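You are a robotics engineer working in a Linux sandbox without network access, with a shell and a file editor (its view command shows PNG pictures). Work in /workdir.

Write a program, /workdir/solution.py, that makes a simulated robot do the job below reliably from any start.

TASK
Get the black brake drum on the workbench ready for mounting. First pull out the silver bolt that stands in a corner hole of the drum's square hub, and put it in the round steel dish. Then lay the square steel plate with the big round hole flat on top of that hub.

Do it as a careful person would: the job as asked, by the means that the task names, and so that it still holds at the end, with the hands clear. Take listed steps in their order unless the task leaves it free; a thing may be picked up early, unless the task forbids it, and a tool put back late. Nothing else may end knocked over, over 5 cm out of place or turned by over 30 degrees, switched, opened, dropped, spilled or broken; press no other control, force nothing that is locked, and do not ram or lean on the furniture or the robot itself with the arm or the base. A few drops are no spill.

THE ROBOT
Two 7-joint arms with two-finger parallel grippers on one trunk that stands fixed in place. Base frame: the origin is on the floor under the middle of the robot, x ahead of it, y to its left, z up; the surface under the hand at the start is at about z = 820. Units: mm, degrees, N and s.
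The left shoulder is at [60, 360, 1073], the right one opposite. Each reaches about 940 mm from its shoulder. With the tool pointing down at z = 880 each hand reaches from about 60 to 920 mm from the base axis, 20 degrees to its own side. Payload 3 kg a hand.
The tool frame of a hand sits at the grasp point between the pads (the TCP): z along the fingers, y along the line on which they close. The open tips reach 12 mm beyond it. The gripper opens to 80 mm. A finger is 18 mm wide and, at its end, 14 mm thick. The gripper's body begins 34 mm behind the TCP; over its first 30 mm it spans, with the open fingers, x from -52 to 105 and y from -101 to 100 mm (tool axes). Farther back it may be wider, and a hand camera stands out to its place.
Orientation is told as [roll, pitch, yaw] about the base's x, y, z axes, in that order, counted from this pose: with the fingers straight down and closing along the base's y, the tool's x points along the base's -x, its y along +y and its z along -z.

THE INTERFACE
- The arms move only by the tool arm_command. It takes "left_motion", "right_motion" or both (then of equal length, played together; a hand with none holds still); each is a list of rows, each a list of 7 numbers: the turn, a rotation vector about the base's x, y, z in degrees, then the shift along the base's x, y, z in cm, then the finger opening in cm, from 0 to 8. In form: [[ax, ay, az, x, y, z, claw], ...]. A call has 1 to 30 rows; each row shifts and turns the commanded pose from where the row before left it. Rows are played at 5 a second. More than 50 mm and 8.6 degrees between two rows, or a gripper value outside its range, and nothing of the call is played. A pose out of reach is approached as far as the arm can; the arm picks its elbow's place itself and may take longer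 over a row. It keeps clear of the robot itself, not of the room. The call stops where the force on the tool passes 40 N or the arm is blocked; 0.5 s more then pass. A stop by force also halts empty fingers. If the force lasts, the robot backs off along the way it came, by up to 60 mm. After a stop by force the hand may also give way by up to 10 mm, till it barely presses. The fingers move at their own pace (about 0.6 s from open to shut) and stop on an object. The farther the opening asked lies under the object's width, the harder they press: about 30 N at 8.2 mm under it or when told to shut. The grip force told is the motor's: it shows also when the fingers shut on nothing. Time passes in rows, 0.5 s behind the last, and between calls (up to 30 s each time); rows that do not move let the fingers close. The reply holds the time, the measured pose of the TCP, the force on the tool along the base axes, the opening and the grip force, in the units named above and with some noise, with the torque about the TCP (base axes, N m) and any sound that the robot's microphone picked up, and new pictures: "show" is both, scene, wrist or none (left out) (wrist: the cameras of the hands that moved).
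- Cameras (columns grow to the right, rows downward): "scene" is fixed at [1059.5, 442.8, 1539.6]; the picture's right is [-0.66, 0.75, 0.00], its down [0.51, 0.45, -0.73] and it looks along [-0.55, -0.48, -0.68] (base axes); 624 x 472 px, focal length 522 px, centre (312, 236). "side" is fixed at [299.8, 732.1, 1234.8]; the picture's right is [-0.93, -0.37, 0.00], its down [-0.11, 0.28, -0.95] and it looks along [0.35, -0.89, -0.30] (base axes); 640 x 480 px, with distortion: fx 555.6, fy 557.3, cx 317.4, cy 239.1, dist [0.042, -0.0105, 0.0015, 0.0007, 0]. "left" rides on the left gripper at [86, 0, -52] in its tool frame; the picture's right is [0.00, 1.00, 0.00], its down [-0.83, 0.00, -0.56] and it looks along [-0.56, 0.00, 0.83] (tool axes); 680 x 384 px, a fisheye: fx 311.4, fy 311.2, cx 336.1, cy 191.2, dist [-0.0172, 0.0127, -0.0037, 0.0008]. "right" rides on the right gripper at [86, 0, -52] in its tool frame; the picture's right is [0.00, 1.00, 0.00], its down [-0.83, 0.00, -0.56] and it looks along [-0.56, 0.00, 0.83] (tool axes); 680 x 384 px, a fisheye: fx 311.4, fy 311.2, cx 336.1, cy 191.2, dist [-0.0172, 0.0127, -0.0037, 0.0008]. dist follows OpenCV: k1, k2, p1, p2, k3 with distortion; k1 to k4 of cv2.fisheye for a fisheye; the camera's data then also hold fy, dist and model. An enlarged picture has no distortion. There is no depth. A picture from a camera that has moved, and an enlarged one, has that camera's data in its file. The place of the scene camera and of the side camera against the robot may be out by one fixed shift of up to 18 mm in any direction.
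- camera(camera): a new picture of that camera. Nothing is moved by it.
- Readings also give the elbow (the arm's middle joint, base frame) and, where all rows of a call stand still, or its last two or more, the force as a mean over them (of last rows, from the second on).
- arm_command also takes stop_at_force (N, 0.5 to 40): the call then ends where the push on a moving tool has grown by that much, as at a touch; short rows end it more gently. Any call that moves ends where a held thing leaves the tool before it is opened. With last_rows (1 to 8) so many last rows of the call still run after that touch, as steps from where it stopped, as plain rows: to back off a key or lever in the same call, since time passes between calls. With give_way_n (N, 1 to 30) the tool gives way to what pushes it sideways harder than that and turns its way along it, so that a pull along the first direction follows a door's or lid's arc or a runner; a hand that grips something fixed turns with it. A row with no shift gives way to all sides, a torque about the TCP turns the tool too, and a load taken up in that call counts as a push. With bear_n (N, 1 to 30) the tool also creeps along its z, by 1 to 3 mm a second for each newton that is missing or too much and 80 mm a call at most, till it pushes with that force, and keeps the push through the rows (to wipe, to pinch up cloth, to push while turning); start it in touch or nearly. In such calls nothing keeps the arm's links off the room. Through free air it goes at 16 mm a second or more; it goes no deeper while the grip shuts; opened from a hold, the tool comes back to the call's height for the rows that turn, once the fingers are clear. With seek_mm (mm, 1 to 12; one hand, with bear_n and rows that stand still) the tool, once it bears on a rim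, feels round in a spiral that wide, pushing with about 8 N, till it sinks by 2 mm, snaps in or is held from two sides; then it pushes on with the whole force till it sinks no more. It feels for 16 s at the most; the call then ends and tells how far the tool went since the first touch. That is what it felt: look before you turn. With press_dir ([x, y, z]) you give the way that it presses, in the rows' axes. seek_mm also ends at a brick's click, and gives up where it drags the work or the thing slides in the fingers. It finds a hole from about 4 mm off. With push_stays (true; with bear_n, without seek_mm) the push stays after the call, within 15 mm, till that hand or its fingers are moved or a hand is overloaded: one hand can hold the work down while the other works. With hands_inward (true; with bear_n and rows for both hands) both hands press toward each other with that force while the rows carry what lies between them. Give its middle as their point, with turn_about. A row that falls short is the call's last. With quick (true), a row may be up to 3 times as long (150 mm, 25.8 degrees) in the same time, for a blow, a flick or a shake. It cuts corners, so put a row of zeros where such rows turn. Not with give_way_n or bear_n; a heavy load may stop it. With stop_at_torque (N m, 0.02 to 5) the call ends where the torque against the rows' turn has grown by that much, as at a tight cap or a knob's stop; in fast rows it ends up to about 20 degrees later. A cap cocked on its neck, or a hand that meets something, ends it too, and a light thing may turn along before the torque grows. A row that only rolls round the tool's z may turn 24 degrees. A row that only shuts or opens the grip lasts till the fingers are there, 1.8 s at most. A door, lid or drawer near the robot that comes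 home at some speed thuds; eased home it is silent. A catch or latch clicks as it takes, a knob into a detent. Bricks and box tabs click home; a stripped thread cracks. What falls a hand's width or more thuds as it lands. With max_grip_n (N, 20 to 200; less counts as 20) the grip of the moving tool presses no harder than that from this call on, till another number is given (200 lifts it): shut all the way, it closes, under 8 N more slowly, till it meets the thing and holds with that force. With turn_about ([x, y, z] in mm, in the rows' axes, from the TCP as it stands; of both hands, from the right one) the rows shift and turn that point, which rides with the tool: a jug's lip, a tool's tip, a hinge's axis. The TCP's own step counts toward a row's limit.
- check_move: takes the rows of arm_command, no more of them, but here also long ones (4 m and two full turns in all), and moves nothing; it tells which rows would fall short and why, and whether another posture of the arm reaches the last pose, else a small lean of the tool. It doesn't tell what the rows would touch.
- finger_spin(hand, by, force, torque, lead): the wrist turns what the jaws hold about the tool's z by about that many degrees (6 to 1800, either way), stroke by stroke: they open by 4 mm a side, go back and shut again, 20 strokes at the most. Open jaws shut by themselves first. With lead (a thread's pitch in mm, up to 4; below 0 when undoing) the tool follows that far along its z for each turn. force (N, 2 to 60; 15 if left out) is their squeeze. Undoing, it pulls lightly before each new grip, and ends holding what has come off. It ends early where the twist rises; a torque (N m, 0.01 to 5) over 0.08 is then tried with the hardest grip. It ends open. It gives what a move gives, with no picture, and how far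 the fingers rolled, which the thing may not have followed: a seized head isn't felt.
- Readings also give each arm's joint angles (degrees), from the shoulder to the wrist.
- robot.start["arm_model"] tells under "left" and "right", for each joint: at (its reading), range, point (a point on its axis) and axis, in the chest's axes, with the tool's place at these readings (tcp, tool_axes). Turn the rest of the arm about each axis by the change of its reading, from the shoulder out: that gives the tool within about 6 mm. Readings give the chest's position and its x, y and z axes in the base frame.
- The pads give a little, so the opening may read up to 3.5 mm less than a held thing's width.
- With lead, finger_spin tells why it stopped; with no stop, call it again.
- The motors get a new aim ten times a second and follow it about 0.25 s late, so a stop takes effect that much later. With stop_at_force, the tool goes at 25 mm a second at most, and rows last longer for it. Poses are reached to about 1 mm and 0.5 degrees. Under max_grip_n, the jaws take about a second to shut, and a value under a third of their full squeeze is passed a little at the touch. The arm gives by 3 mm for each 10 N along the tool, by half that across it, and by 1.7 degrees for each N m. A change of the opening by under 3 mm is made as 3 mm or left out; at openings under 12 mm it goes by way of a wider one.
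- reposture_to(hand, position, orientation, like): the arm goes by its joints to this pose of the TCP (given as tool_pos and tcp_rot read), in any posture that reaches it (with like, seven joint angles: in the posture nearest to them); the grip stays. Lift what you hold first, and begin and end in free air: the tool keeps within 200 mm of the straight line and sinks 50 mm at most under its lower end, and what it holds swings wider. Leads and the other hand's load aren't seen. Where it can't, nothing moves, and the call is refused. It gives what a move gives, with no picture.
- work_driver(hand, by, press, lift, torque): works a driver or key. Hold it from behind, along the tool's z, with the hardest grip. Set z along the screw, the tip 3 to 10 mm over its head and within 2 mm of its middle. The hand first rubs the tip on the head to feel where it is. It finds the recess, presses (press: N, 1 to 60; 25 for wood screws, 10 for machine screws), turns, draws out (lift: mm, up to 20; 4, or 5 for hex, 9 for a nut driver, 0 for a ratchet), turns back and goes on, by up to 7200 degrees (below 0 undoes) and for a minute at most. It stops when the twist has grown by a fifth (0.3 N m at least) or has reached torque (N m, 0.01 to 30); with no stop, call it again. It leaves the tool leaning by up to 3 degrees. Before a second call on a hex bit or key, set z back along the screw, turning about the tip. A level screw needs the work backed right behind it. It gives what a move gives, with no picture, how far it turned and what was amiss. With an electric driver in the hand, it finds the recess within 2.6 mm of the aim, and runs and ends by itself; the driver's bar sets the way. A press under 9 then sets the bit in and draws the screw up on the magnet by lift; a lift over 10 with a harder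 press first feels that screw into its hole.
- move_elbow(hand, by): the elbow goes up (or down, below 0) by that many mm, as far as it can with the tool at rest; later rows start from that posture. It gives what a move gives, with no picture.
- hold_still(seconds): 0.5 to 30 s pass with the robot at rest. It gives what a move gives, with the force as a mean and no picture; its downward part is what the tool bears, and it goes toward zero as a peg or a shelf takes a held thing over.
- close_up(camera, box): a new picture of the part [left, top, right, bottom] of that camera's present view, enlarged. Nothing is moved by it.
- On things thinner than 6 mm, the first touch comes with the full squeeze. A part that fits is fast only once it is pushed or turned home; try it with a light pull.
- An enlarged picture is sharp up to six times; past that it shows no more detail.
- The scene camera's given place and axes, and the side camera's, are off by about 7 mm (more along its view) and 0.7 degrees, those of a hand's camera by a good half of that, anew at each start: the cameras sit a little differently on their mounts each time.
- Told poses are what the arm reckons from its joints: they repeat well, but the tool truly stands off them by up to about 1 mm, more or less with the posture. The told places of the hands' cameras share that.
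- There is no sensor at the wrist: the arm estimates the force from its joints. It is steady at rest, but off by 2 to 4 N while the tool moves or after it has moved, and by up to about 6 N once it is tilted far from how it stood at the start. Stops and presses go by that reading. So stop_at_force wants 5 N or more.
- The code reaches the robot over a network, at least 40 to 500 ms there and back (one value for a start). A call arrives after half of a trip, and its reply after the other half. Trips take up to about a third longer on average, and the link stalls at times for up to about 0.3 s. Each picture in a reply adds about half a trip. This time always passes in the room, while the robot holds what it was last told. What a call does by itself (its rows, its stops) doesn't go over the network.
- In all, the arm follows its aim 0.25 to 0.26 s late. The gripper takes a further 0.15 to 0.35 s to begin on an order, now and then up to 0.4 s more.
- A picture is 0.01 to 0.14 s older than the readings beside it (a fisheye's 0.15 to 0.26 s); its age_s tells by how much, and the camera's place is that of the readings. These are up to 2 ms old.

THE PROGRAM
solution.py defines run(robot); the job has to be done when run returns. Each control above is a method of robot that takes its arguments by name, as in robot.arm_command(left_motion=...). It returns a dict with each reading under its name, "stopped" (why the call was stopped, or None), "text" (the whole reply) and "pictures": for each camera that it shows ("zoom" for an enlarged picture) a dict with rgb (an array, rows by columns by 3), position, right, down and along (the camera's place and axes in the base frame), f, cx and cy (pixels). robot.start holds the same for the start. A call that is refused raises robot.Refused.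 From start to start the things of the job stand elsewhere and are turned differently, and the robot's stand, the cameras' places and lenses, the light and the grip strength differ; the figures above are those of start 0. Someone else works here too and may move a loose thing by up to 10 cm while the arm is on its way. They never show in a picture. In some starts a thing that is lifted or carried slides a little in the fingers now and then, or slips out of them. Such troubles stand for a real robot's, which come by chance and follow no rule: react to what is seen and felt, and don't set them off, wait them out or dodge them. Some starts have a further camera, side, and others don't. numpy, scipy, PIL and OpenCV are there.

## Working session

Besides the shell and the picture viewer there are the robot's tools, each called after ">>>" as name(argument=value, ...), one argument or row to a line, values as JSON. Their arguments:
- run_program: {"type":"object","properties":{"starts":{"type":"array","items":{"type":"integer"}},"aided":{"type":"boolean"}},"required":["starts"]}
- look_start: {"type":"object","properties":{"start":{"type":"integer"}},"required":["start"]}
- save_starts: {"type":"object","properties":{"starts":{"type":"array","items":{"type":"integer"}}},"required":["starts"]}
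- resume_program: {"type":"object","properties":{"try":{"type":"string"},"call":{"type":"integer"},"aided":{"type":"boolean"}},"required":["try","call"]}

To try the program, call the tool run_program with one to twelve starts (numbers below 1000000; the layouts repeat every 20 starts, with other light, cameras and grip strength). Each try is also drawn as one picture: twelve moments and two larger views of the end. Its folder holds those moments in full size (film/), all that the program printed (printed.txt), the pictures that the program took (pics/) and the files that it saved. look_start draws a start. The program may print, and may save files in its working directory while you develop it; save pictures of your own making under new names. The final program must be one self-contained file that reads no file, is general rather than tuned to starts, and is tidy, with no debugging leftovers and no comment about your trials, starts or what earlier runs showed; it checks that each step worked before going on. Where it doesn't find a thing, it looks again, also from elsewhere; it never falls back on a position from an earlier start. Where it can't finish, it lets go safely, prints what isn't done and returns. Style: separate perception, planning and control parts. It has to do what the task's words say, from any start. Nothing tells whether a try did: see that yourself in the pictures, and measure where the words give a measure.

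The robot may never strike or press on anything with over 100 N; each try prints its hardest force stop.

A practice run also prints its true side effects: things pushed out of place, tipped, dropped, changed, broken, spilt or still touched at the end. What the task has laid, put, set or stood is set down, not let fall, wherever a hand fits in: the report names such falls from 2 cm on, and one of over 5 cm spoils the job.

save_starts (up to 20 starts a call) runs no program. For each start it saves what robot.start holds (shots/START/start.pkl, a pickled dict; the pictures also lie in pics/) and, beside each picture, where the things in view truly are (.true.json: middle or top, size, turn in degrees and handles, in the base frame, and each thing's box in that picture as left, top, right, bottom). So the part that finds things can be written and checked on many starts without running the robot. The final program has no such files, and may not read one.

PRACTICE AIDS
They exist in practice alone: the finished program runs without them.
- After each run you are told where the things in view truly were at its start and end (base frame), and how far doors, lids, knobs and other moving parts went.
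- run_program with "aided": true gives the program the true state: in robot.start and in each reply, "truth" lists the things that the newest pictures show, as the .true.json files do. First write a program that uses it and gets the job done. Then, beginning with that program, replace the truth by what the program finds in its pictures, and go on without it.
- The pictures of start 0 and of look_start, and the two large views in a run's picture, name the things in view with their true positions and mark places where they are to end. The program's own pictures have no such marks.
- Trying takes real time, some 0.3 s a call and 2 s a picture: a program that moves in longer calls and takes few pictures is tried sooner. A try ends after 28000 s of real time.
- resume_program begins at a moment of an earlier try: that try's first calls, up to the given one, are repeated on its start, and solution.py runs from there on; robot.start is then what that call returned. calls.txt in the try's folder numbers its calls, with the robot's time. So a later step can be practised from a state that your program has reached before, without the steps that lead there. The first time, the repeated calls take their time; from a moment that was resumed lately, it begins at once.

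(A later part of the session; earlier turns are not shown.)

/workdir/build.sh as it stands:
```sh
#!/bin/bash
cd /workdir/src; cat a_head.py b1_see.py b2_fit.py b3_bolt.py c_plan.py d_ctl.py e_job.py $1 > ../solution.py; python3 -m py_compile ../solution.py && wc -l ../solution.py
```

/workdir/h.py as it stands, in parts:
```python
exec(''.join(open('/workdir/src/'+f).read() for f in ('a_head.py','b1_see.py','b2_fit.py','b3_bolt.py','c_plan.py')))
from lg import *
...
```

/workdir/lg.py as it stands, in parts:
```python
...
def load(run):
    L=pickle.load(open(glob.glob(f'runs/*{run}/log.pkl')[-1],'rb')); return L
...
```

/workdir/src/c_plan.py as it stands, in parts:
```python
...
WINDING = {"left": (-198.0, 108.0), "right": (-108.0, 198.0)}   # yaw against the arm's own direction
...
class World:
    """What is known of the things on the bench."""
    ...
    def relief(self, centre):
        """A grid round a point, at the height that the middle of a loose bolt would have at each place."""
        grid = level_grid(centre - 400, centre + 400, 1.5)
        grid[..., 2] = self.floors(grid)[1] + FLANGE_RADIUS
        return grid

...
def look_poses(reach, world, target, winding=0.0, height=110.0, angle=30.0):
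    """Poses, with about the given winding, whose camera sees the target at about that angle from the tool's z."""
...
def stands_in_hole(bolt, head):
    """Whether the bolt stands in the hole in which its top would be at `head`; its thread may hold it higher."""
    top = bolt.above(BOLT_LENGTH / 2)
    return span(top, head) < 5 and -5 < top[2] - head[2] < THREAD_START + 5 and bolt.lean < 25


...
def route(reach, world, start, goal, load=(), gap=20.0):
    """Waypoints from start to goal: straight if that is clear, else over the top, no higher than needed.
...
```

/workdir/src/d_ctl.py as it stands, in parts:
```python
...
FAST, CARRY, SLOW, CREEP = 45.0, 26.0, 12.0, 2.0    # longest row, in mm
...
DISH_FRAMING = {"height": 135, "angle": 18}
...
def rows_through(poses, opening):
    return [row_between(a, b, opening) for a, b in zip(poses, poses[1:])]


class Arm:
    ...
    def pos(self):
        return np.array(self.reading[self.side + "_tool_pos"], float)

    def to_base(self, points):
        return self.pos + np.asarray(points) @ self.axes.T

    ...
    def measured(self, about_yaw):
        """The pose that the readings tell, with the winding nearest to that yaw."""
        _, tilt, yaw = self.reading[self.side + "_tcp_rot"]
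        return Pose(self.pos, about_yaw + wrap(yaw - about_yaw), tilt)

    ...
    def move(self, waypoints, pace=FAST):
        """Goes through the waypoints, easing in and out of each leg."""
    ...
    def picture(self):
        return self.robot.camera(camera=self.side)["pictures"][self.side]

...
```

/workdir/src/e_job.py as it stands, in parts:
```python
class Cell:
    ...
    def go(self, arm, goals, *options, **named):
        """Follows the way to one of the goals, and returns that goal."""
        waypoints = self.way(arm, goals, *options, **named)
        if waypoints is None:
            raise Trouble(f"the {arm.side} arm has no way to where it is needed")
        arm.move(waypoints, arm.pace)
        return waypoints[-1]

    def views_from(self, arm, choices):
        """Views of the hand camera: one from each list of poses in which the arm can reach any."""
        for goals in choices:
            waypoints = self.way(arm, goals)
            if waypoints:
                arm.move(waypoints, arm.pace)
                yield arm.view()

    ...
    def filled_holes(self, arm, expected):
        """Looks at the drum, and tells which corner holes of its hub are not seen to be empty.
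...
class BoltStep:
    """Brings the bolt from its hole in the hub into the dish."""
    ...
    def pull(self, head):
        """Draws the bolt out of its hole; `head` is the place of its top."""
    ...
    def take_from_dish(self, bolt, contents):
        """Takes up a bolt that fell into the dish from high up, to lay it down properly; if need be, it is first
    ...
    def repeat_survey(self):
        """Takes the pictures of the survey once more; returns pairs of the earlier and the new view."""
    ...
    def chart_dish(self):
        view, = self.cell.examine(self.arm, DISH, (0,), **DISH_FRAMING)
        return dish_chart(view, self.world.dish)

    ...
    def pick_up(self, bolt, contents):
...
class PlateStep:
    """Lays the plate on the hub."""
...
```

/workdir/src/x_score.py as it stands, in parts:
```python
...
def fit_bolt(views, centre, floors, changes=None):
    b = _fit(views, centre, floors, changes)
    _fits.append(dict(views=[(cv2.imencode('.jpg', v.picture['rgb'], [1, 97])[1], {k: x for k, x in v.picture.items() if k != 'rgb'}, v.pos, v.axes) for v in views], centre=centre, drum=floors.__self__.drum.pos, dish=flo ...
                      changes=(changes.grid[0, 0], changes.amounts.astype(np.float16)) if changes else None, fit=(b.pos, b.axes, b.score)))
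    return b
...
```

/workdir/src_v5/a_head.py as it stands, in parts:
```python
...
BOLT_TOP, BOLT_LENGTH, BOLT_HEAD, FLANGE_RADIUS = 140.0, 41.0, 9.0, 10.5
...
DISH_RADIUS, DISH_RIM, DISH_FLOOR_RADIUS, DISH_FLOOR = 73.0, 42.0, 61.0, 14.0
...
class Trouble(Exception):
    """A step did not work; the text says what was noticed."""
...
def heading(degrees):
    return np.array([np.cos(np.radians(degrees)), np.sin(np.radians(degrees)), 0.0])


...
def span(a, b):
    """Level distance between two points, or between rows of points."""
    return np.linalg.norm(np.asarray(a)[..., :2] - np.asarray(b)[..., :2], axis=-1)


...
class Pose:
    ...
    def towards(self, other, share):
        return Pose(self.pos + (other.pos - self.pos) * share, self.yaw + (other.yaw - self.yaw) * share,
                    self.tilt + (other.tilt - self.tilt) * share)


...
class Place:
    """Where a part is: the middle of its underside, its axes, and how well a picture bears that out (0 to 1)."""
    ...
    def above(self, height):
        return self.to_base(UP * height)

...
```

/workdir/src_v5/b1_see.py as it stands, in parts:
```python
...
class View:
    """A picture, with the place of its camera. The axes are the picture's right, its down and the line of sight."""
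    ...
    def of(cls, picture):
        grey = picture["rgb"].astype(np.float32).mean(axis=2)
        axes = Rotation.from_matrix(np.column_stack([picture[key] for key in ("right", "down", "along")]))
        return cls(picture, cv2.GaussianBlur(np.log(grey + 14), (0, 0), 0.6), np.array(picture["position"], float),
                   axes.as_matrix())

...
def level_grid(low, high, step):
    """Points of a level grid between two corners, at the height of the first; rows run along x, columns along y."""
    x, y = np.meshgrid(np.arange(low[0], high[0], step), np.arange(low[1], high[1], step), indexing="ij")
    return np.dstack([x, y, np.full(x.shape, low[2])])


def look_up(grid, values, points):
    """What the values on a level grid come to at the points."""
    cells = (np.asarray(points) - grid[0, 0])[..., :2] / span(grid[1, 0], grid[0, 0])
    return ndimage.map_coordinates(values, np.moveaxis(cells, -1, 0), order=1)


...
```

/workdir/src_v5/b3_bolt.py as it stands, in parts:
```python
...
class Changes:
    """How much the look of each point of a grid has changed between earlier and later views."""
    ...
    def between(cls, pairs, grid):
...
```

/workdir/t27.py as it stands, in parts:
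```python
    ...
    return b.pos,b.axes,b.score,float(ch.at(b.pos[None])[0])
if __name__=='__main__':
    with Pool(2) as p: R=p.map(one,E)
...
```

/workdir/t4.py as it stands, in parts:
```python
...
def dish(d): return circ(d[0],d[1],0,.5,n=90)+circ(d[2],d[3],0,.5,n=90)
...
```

```bash
cd /workdir && cat > src/x_gather.py <<'E'

import pickle
_data = []
def _truth2(reply, key):
    T = reply.get('truth') or []; T = T['things'] if isinstance(T, dict) else T
    t = [t for t in T if key in t['name']]
    return np.array([*t[0]['centre'], t[0]['tilt']]) if t else None
def _truth_now(self):
    return next(t for t in (_truth2(r, 'silver') for n, kw, r in self.cell.robot.log[::-1] if not isinstance(r, str)) if t is not None)
def _gather(self, spot, changes):
    arm, world = self.arm, self.world
    w = np.linspace(*WINDING[arm.side], 9)
    steep = list(self.cell.views_from(arm, (look_poses(arm.reach, world, spot, x, 90, 26) for x in w[1::2])))
    flat = list(self.cell.views_from(arm, (look_poses(arm.reach, world, spot, x, 70, 44) for x in w[::-2])))
    pack = lambda vs: [(cv2.imencode('.png', v.picture['rgb'].mean(axis=2).round().astype(np.uint8))[1], {k: x for k, x in v.picture.items() if k != 'rgb'}, v.pos, v.axes) for v in vs]
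    ch = None
    if changes:
        g = level_grid(spot - (90, 90, 0), spot + (90, 90, 0), 1.5); ch = (g[0, 0], look_up(changes.grid, changes.amounts, g))
    _data.append(dict(steep=pack(steep), flat=pack(flat), spot=spot, drum=world.drum.pos, dish=world.dish.pos, changes=ch, truth=_truth_now(self)))
    pickle.dump(_data, open('fits.pkl', 'wb'))
    return steep + flat
def _retrieve(self, lost_at):
    arm, world = self.arm, self.world
    contents = self.chart_dish()
    heads = [world.drum.to_base((*hole, BOLT_TOP)) for hole in self.cell.filled_holes(arm, 1)]
    changes = Changes.between(self.repeat_survey(), world.relief(lost_at))
    t = _truth_now(self)
    spots = list(changes.spots())
    rank = [k for k, s in enumerate(spots) if span(s, t) < 30]
    true = spots[rank[0]] if rank else t[:3] + (8, -6, 0)
    print('rank', rank[:1], 'r %.0f %.0f z %.0f' % (span(t, world.drum.pos), span(t, world.dish.pos), t[2]))
    false = [s for s in spots if span(s, t) > 75][:1]
    if span(t, world.dish.pos) > 110 and not getattr(self, 'did_dish', 0):
        self.did_dish = 1; false = [world.dish.above(DISH_FLOOR + 10) + 25 * heading(_rng.uniform(0, 360))]
    for s in false: _gather(self, s, changes)
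    views = _gather(self, true, changes)
    bolt = fit_bolt(views, t[:3], world.floors, None)
    if span(bolt.pos, t) > 6: bolt = fit_bolt(views[:4], t[:3], world.floors, None)
    for head in heads:
        if stands_in_hole(bolt, head): return self.pull(head)
    self.tries_in_dish = 5
    try:
        return self.take_from_dish(replace(bolt, score=1), contents) if span(t, world.dish.pos) < 61 else self.pick_up(bolt, contents)
    except Trouble as e:
        if 'neither' in str(e): raise SystemError('stuck')
        raise
BoltStep.retrieve = _retrieve
_rng = np.random.default_rng(1)
ATTEMPTS = 5
def _drop(self):
    global _rng
    n = getattr(self, 'dropped', 0)
    self.dropped = n + 1
    arm, world = self.arm, self.world
    if n == 0:
        self.top = arm.aim
        _rng = np.random.default_rng(int(abs(self.cell.robot.start['left_tool_pos'][0] * 10 + world.dish.pos[0] * 1000)))
    else:
        self.cell.go(arm, [self.top])
    goal = look_poses(arm.reach, world, world.dish.above(DISH_FLOOR), 0, **DISH_FRAMING)[0]
    path = [arm.aim] + route(arm.reach, world, arm.aim, goal)
    k = int(np.argmax([span(a.pos, b.pos) for a, b in zip(path, path[1:])]))
    arm.move(path[1:k + 1], CARRY)
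    s = np.linspace(0, 1, 20)[1:]
    poses = [path[k].towards(path[k + 1], x) for x in s * s * (3 - 2 * s)]
    rows = rows_through([arm.aim, *poses], 0)
    j = int(_rng.integers(11, 18)) if n < 2 else int(_rng.integers(3, 12))
    for r in rows[j:]: r[6] = min(arm.width / 10 + 2, 8)
    arm.reading = arm.robot.arm_command(**{arm.side + '_motion': rows})
    arm.aim = arm.measured(poses[-1].yaw) if arm.reading['stopped'] else poses[-1]
    arm.holds = None
    arm.last_held_at = poses[min(j + 2, len(poses) - 1)].pos
    raise Trouble('drop')
BoltStep.lay_in_dish = _drop
PlateStep.attempt = lambda self: None
BoltStep.give_up = lambda self: None
E
cat > src/x_quiet.py <<'E'

_lines = []
_dev_run = run
def run(robot):
    global _real_run
    real = _real_run
    def inner(p):
        global print
        loud = print
        print = lambda *a: _lines.append('[%d] ' % (len(p.log) - 1) + ' '.join(map(str, a)))
        try: real(p)
        except SystemError as e: print(e)
        finally: open('lines.txt', 'w').write('\n'.join(_lines))
    _real_run = inner
    _dev_run(robot)
E
./build.sh "x_gather.py x_dev.py x_quiet.py"; df -h /workdir | tail -1
```

```text
2057 ../solution.py
/dev/vda        252G  8.6G   73G  11% /
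```

>>> run_program(
  starts=[63,66,67,71,75,76,78,79,81,82,85,88],
  aided=true,
)

```text
start 63: the program ran to its end; ended at 955 s after 491 calls; force stops 2, the hardest at 40 N; side effects: drum right bolt1 was dropped, not set down; silver flange bolt was let fall 14 cm into its place; picture: runs/049_start63/film.png
truly, at the start (base frame, mm): silver flange bolt middle [725.0, 99.0, 939.0], turned 41.0 degrees; steel parts dish middle [610.0, -292.0, 841.0], turned 102.0 degrees; steel setting plate middle [892.0, 365.0, 825.0], turned -91.0 degrees; right brake drum middle [676.0, 105.0, 888.0], turned 41.0 degrees; nut middle [633.0, -269.0, 838.0], turned 137.0 degrees; washer middle [581.0, -265.0, 835.0], turned 97.0 degrees; nut middle [598.0, -293.0, 838.0], turned 167.0 degrees; nut middle [633.0, -314.0, 838.0], turned 107.0 degrees; washer middle [586.0, -323.0, 835.0], turned 97.0 degrees; crumpled paper ball middle [742.0, -461.0, 846.0], turned -135.0 degrees
truly, at the end (base frame, mm): silver flange bolt middle [667.0, -173.0, 828.0], turned 172.0 degrees; steel parts dish middle [610.0, -292.0, 841.0], turned 102.0 degrees; steel setting plate middle [892.0, 365.0, 825.0], turned -91.0 degrees; right brake drum middle [676.0, 105.0, 888.0], turned 41.0 degrees

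start 66: the program ran to its end; ended at 628 s after 353 calls; force stops 2, the hardest at 40 N; side effects: drum right bolt1 was dropped, not set down; silver flange bolt was let fall 14 cm into its place; picture: runs/049_start66/film.png
truly, at the start (base frame, mm): silver flange bolt middle [669.0, 321.0, 939.0], turned 1.0 degrees; steel parts dish middle [552.0, 111.0, 841.0], turned -149.0 degrees; steel setting plate middle [367.0, 502.0, 825.0], turned 23.0 degrees; right brake drum middle [636.0, 357.0, 888.0], turned 1.0 degrees; washer middle [537.0, 74.0, 835.0], turned -154.0 degrees; nut middle [523.0, 124.0, 838.0], turned -114.0 degrees; nut middle [557.0, 100.0, 838.0], turned -84.0 degrees; nut middle [566.0, 140.0, 838.0], turned -144.0 degrees; washer middle [590.0, 98.0, 835.0], turned -154.0 degrees; sponge middle [560.0, 630.0, 836.0]; crumpled paper ball middle [801.0, 98.0, 846.0], turned -90.0 degrees
truly, at the end (base frame, mm): silver flange bolt middle [568.0, 289.0, 828.0], turned 105.0 degrees; steel parts dish middle [552.0, 111.0, 841.0], turned -149.0 degrees; steel setting plate middle [367.0, 502.0, 825.0], turned 23.0 degrees; right brake drum middle [636.0, 357.0, 888.0], turned 1.0 degrees; nut middle [565.0, 140.0, 838.0], turned -144.0 degrees; washer middle [586.0, 108.0, 835.0], turned -131.0 degrees; crumpled paper ball middle [801.0, 98.0, 846.0], turned -90.0 degrees; nut middle [557.0, 101.0, 838.0], turned -83.0 degrees; nut middle [523.0, 125.0, 838.0], turned -114.0 degrees; washer middle [537.0, 75.0, 835.0], turned -154.0 degrees

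start 67: the program ran to its end; ended at 992 s after 490 calls; force stops 0; side effects: drum right bolt1 was dropped, not set down; silver flange bolt was let fall 16 cm into its place; picture: runs/049_start67/film.png
truly, at the start (base frame, mm): silver flange bolt middle [773.0, -121.0, 939.0], turned 134.0 degrees; steel parts dish middle [406.0, -182.0, 841.0], turned 83.0 degrees; steel setting plate middle [632.0, 107.0, 825.0], turned 38.0 degrees; right brake drum middle [770.0, -170.0, 888.0], turned 135.0 degrees; nut middle [420.0, -211.0, 838.0], turned 88.0 degrees; nut middle [435.0, -168.0, 838.0], turned 118.0 degrees; nut middle [394.0, -180.0, 838.0], turned 148.0 degrees; washer middle [373.0, -204.0, 835.0], turned 78.0 degrees; washer middle [387.0, -148.0, 835.0], turned 78.0 degrees
truly, at the end (base frame, mm): silver flange bolt middle [586.0, -154.0, 828.0], turned 83.0 degrees; steel parts dish middle [406.0, -182.0, 841.0], turned 83.0 degrees; steel setting plate middle [632.0, 107.0, 825.0], turned 38.0 degrees; right brake drum middle [770.0, -170.0, 888.0], turned 135.0 degrees

start 71: the program ran to its end; ended at 694 s after 438 calls; force stops 2, the hardest at 40 N; side effects: washer was dropped, not set down; drum right bolt1 was dropped, not set down; silver flange bolt was let fall 15 cm into its place; picture: runs/049_start71/film.png
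truly, at the start (base frame, mm): silver flange bolt middle [551.0, 269.0, 939.0], turned -87.0 degrees; steel parts dish middle [317.0, 64.0, 841.0], turned 7.0 degrees; steel setting plate middle [295.0, 550.0, 825.0], turned -44.0 degrees; right brake drum middle [586.0, 304.0, 888.0], turned -87.0 degrees; washer middle [346.0, 91.0, 835.0], turned 2.0 degrees; nut middle [338.0, 40.0, 838.0], turned 42.0 degrees; nut middle [317.0, 76.0, 838.0], turned 72.0 degrees; nut middle [293.0, 43.0, 838.0], turned 12.0 degrees; washer middle [288.0, 91.0, 835.0], turned 2.0 degrees
truly, at the end (base frame, mm): silver flange bolt middle [536.0, 227.0, 828.0], turned -137.0 degrees; steel parts dish middle [317.0, 64.0, 841.0], turned 7.0 degrees; steel setting plate middle [295.0, 550.0, 825.0], turned -44.0 degrees; right brake drum middle [586.0, 304.0, 888.0], turned -87.0 degrees

start 75: the program ran to its end; ended at 757 s after 451 calls; force stops 2, the hardest at 40 N; side effects: drum right bolt1 was dropped, not set down; silver flange bolt was let fall 12 cm into its place; picture: runs/049_start75/film.png
truly, at the start (base frame, mm): silver flange bolt middle [741.0, -143.0, 939.0], turned -131.0 degrees; steel parts dish middle [401.0, -35.0, 841.0], turned 2.0 degrees; steel setting plate middle [918.0, 337.0, 825.0], turned -152.0 degrees; right brake drum middle [791.0, -143.0, 888.0], turned -131.0 degrees; nut middle [420.0, -61.0, 838.0], turned 37.0 degrees; crumpled paper ball middle [671.0, -461.0, 846.0], turned -135.0 degrees; nut middle [375.0, -53.0, 838.0], turned 7.0 degrees; nut middle [402.0, -23.0, 838.0], turned 67.0 degrees; washer middle [432.0, -10.0, 835.0], turned -3.0 degrees
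truly, at the end (base frame, mm): silver flange bolt middle [565.0, -58.0, 828.0], turned -48.0 degrees; steel parts dish middle [401.0, -35.0, 841.0], turned 2.0 degrees; steel setting plate middle [918.0, 337.0, 825.0], turned -152.0 degrees; right brake drum middle [791.0, -143.0, 888.0], turned -131.0 degrees

start 76: the program ran to its end; ended at 789 s after 439 calls; force stops 0; side effects: drum right bolt1 was dropped, not set down; silver flange bolt was let fall 17 cm into its place; picture: runs/049_start76/film.png
truly, at the start (base frame, mm): silver flange bolt middle [651.0, -97.0, 939.0], turned -124.0 degrees; steel parts dish middle [591.0, -362.0, 841.0], turned -111.0 degrees; steel setting plate middle [818.0, 323.0, 825.0], turned -132.0 degrees; right brake drum middle [699.0, -91.0, 888.0], turned -124.0 degrees; nut middle [584.0, -331.0, 838.0], turned -106.0 degrees; nut middle [560.0, -369.0, 838.0], turned -76.0 degrees; nut middle [602.0, -367.0, 838.0], turned -46.0 degrees; washer middle [629.0, -349.0, 835.0], turned -116.0 degrees; washer middle [601.0, -400.0, 835.0], turned -116.0 degrees
truly, at the end (base frame, mm): silver flange bolt middle [627.0, -254.0, 828.0], turned 111.0 degrees; steel parts dish middle [591.0, -362.0, 841.0], turned -111.0 degrees; steel setting plate middle [818.0, 323.0, 825.0], turned -132.0 degrees; right brake drum middle [699.0, -92.0, 888.0], turned -123.0 degrees

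start 78: the program ran to its end; ended at 771 s after 435 calls; force stops 0; side effects: none; picture: runs/049_start78/film.png
truly, at the start (base frame, mm): silver flange bolt middle [810.0, -192.0, 939.0], turned 163.0 degrees; steel parts dish middle [489.0, 60.0, 841.0], turned 28.0 degrees; steel setting plate middle [835.0, 247.0, 825.0], turned 113.0 degrees; right brake drum middle [830.0, -236.0, 888.0], turned 163.0 degrees; washer middle [506.0, 96.0, 835.0], turned 23.0 degrees; nut middle [484.0, 71.0, 838.0], turned 93.0 degrees; washer middle [452.0, 75.0, 835.0], turned 24.0 degrees; nut middle [517.0, 45.0, 838.0], turned 63.0 degrees; nut middle [474.0, 32.0, 838.0], turned 33.0 degrees; crumpled paper ball middle [671.0, -461.0, 846.0], turned -135.0 degrees
truly, at the end (base frame, mm): silver flange bolt middle [699.0, 91.0, 828.0], turned 56.0 degrees; steel parts dish middle [489.0, 60.0, 841.0], turned 28.0 degrees; steel setting plate middle [835.0, 247.0, 825.0], turned 113.0 degrees; right brake drum middle [830.0, -236.0, 888.0], turned 164.0 degrees

start 79: the program ran to its end; ended at 637 s after 432 calls; force stops 2, the hardest at 40 N; side effects: drum right bolt1 was dropped, not set down; silver flange bolt was let fall 7 cm into its place; picture: runs/049_start79/film.png
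truly, at the start (base frame, mm): silver flange bolt middle [672.0, -53.0, 939.0], turned -135.0 degrees; steel parts dish middle [429.0, -114.0, 841.0], turned 108.0 degrees; steel setting plate middle [929.0, 341.0, 825.0], turned -153.0 degrees; right brake drum middle [721.0, -56.0, 888.0], turned -135.0 degrees; nut middle [454.0, -134.0, 838.0], turned 113.0 degrees; nut middle [449.0, -89.0, 838.0], turned 143.0 degrees; nut middle [418.0, -116.0, 838.0], turned 173.0 degrees; washer middle [408.0, -147.0, 835.0], turned 103.0 degrees; washer middle [397.0, -90.0, 835.0], turned 103.0 degrees; crumpled paper ball middle [671.0, -461.0, 846.0], turned -135.0 degrees
truly, at the end (base frame, mm): silver flange bolt middle [438.0, -131.0, 842.0], turned -41.0 degrees; steel parts dish middle [429.0, -114.0, 841.0], turned 108.0 degrees; steel setting plate middle [929.0, 341.0, 825.0], turned -153.0 degrees; right brake drum middle [721.0, -56.0, 888.0], turned -135.0 degrees

start 81: the program ran to its end; ended at 706 s after 439 calls; force stops 0; side effects: drum right bolt1 was dropped, not set down; silver flange bolt was let fall 15 cm into its place; picture: runs/049_start81/film.png
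truly, at the start (base frame, mm): silver flange bolt middle [750.0, -295.0, 939.0], turned 159.0 degrees; steel parts dish middle [438.0, -69.0, 841.0], turned 86.0 degrees; steel setting plate middle [696.0, 173.0, 825.0], turned -58.0 degrees; right brake drum middle [767.0, -341.0, 888.0], turned 159.0 degrees; nut middle [466.0, -53.0, 838.0], turned 121.0 degrees; washer middle [417.0, -36.0, 835.0], turned 81.0 degrees; nut middle [427.0, -67.0, 838.0], turned 151.0 degrees; nut middle [454.0, -97.0, 838.0], turned 91.0 degrees; washer middle [406.0, -93.0, 835.0], turned 81.0 degrees
truly, at the end (base frame, mm): silver flange bolt middle [593.0, -177.0, 828.0], turned -54.0 degrees; steel parts dish middle [438.0, -69.0, 841.0], turned 86.0 degrees; steel setting plate middle [696.0, 173.0, 825.0], turned -58.0 degrees; right brake drum middle [767.0, -341.0, 888.0], turned 159.0 degrees

start 82: the program ran to its end; ended at 581 s after 416 calls; force stops 1, the hardest at 40 N; side effects: drum right bolt1 was dropped, not set down; silver flange bolt was let fall 5 cm into its place; picture: runs/049_start82/film.png
truly, at the start (base frame, mm): silver flange bolt middle [708.0, -89.0, 939.0], turned -135.0 degrees; steel parts dish middle [504.0, -182.0, 841.0], turned -162.0 degrees; steel setting plate middle [663.0, 197.0, 825.0], turned 66.0 degrees; right brake drum middle [757.0, -92.0, 888.0], turned -135.0 degrees; washer middle [481.0, -214.0, 835.0], turned -167.0 degrees; nut middle [507.0, -193.0, 838.0], turned -97.0 degrees; washer middle [538.0, -203.0, 835.0], turned -167.0 degrees; nut middle [479.0, -162.0, 838.0], turned -127.0 degrees; nut middle [524.0, -157.0, 838.0], turned -157.0 degrees; crumpled paper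 ball middle [706.0, -497.0, 846.0], turned -135.0 degrees
truly, at the end (base frame, mm): silver flange bolt middle [550.0, -166.0, 842.0], turned 9.0 degrees; steel parts dish middle [504.0, -181.0, 841.0], turned -162.0 degrees; steel setting plate middle [663.0, 197.0, 825.0], turned 66.0 degrees; right brake drum middle [756.0, -92.0, 888.0], turned -135.0 degrees; nut middle [524.0, -156.0, 838.0], turned -157.0 degrees; nut middle [479.0, -161.0, 838.0], turned -127.0 degrees; nut middle [507.0, -193.0, 838.0], turned -97.0 degrees; washer middle [535.0, -209.0, 835.0], turned -168.0 degrees; washer middle [481.0, -213.0, 835.0], turned -167.0 degrees; sponge middle [912.0, 49.0, 836.0]; crumpled paper ball middle [706.0, -497.0, 846.0], turned -135.0 degrees

start 85: the program ran to its end; ended at 745 s after 462 calls; force stops 0; side effects: nut tipped; picture: runs/049_start85/film.png
truly, at the start (base frame, mm): silver flange bolt middle [711.0, -111.0, 939.0], turned -138.0 degrees; steel parts dish middle [532.0, 21.0, 841.0], turned 123.0 degrees; steel setting plate middle [842.0, 377.0, 825.0], turned 160.0 degrees; right brake drum middle [759.0, -116.0, 888.0], turned -137.0 degrees; washer middle [520.0, -17.0, 835.0], turned 118.0 degrees; nut middle [561.0, 9.0, 838.0], turned 128.0 degrees; nut middle [544.0, 51.0, 838.0], turned 158.0 degrees; washer middle [495.0, 35.0, 835.0], turned 118.0 degrees; nut middle [521.0, 16.0, 838.0], turned -172.0 degrees; crumpled paper ball middle [706.0, -426.0, 846.0], turned -135.0 degrees
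truly, at the end (base frame, mm): silver flange bolt middle [650.0, 96.0, 828.0], turned 26.0 degrees; steel parts dish middle [523.0, 21.0, 841.0], turned 117.0 degrees; steel setting plate middle [842.0, 377.0, 825.0], turned 160.0 degrees; right brake drum middle [759.0, -116.0, 888.0], turned -137.0 degrees

start 88: the program ran to its end; ended at 666 s after 437 calls; force stops 1, the hardest at 40 N; side effects: drum right bolt1 was dropped, not set down; picture: runs/049_start88/film.png
truly, at the start (base frame, mm): silver flange bolt middle [794.0, -101.0, 939.0], turned -46.0 degrees; steel parts dish middle [482.0, -92.0, 841.0], turned 175.0 degrees; steel setting plate middle [928.0, 474.0, 825.0], turned -143.0 degrees; right brake drum middle [798.0, -52.0, 888.0], turned -45.0 degrees; crumpled paper ball middle [706.0, -426.0, 846.0], turned -135.0 degrees; washer middle [505.0, -124.0, 835.0], turned 170.0 degrees; nut middle [480.0, -104.0, 838.0], turned -120.0 degrees; nut middle [510.0, -76.0, 838.0], turned -180.0 degrees; washer middle [448.0, -112.0, 835.0], turned 170.0 degrees; nut middle [467.0, -64.0, 838.0], turned -150.0 degrees
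truly, at the end (base frame, mm): silver flange bolt middle [568.0, -208.0, 828.0], turned 76.0 degrees; steel parts dish middle [478.0, -93.0, 841.0], turned 174.0 degrees; steel setting plate middle [928.0, 474.0, 825.0], turned -143.0 degrees; right brake drum middle [798.0, -52.0, 888.0], turned -45.0 degrees
```

```bash
cd /workdir && for d in runs/049_*; do echo -n "${d#runs/049_start}: "; grep -v "Trouble: drop\|Not done" $d/lines.txt | sed 's/Trouble: the //; s/ arm was stopped (stopped in row.*hand)//; s/; the commanded.*//' | tr '\n' ' ' | cut -c1-420; echo; done
cat > /tmp/fiteval.py <<'E'
import sys,glob,pickle,numpy as np,cv2
sys.path.insert(0,'/workdir')
src=''.join(open('/workdir/src/'+f).read() for f in ('a_head.py','b1_see.py','b2_fit.py','b3_bolt.py','c_plan.py'))
import types; S=types.ModuleType('S'); sys.modules['S']=S; exec(src,S.__dict__)
def unpack(vs):
    out=[]
    for png,p,pos,axes in vs:
        g=cv2.imdecode(png,0); v=S.View.of({**p,'rgb':np.dstack([g]*3)}); out.append(S.replace(v,pos=pos,axes=axes))
    return out
def samples():
    for f in sorted(glob.glob('/workdir/runs/049_*/fits.pkl')):
        for k,d in enumerate(pickle.load(open(f,'rb'))):
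            d['name']=f.split('/')[-2][9:]+'.%d'%k
            d['world']=S.World(S.Place(d['drum']),S.Place(d['dish']))
            if d['changes']:
                o,a=d['changes']; d['ch']=S.Changes(S.level_grid(o,o+(a.shape[0]*1.5-.1,a.shape[1]*1.5-.1,0),1.5),a)
            yield d
if __name__=='__main__':
    D=list(samples()); print(len(D), sum(S.span(d['spot'],d['truth'])<35 for d in D), [ (len(d['steep']),len(d['flat'])) for d in D if len(d['steep'])<4 or len(d['flat'])<5])
E
python /tmp/fiteval.py
```

```text
63: [72] rank [0] r 424 49 z 842 [219] rank [0] r 386 30 z 843 [319] rank [0] r 326 114 z 828 [416] rank [0] r 209 197 z 828 

66: [72] rank [0] r 251 20 z 842 [171] rank [0] r 251 48 z 843 [296] rank [] r 97 178 z 828 [353] stuck 

67: [73] rank [0] r 328 52 z 842 [221] rank [0] r 252 113 z 828 [318] rank [0] r 74 293 z 927 [413] rank [0] r 265 161 z 828 

71: [72] rank [0] r 324 36 z 844 [170] rank [0] r 275 103 z 828 [269] rank [0] r 223 137 z 829 [368] rank [4] r 93 271 z 828 [431] fingers missed the bolt. 

75: [72] rank [0] r 382 24 z 842 [169] rank [0] r 427 24 z 843 [285] rank [0] r 264 140 z 828 [350] Trouble: what the fingers hold does not come up. [378] rank [0] r 263 142 z 828 [445] right: the held thing left the tool 

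76: [72] rank [0] r 246 136 z 828 [171] rank [0] r 199 92 z 828 [268] rank [0] r 287 301 z 828 [365] rank [0] r 221 196 z 828 

78: [72] rank [0] r 300 183 z 828 [172] rank [0] r 481 30 z 843 [269] rank [0] r 161 292 z 828 [365] rank [0] r 312 237 z 828 [430] right: the held thing left the tool 

79: [45] bolt has slipped out. [73] rank [] r 48 251 z 952 [173] rank [0] r 198 101 z 828 [270] rank [1] r 269 30 z 842 [335] right: the held thing left the tool [363] rank [0] r 286 17 z 842 [427] right: the held thing left the tool 

81: [72] rank [0] r 345 135 z 828 [171] rank [0] r 302 126 z 828 [269] rank [0] r 156 281 z 828 [365] rank [0] r 178 257 z 828 

82: [42] right: the force on the tool passed its limit at 40 N (the readings are from after the stop) [70] rank [] r 50 224 z 952 [170] rank [0] r 205 62 z 855 [233] right: the held thing left the tool [261] rank [0] r 228 39 z 842 [333] fingers missed the bolt. [362] rank [0] r 220 49 z 842 [416] stuck 

85: [72] rank [0] r 249 32 z 842 [170] rank [0] r 305 43 z 844 [293] rank [0] r 195 75 z 828 [389] rank [0] r 174 156 z 828 [457] right: the held thing left the tool 

88: [72] rank [1] r 308 43 z 842 [168] rank [0] r 231 86 z 828 [265] rank [0] r 180 142 z 828 [363] rank [0] r 190 136 z 828 

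94 47 []
```

```bash
cd /workdir && ls && wc -l src/*.py && cat build.sh
```

```text
D.pkl
I19.pkl
I21.pkl
R25.pkl
__pycache__
build.sh
ds.py
ed.py
geo.py
h.py
lg.py
mont.py
o.txt
pics
runs
shots
solution.py
src
src_v5
start0
t1.py
t10.py
t11.py
t12.py
t13.py
t14.py
t14_new.py
t15.py
t16.py
t17.py
t18.py
t19.py
t2.py
t20.py
t21.py
t22.py
t23.py
t24.py
t25.py
t26.py
t27.py
t28.py
t29.py
t3.py
t30.py
t31.py
t32.py
t33.py
t4.py
t5.py
t6.py
t7.py
t8.py
t9.py
tab.py
v
v5_solution.py
x1.py
x2.py
xlib.py
   158 src/a_head.py
   176 src/b1_see.py
   225 src/b2_fit.py
   104 src/b3_bolt.py
   491 src/c_plan.py
   173 src/d_ctl.py
   611 src/e_job.py
   108 src/x_aided.py
    10 src/x_caught.py
    28 src/x_dev.py
     5 src/x_dev2.py
    30 src/x_drop.py
     1 src/x_few.py
    76 src/x_gather.py
     3 src/x_leave.py
     8 src/x_off.py
    24 src/x_probe.py
   115 src/x_pull.py
    15 src/x_quiet.py
     9 src/x_resume.py
    22 src/x_score.py
    17 src/x_survey.py
    20 src/x_thread.py
    42 src/x_wall.py
  2471 total
#!/bin/bash
cd /workdir/src; cat a_head.py b1_see.py b2_fit.py b3_bolt.py c_plan.py d_ctl.py e_job.py $1 > ../solution.py; python3 -m py_compile ../solution.py && wc -l ../solution.py
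```

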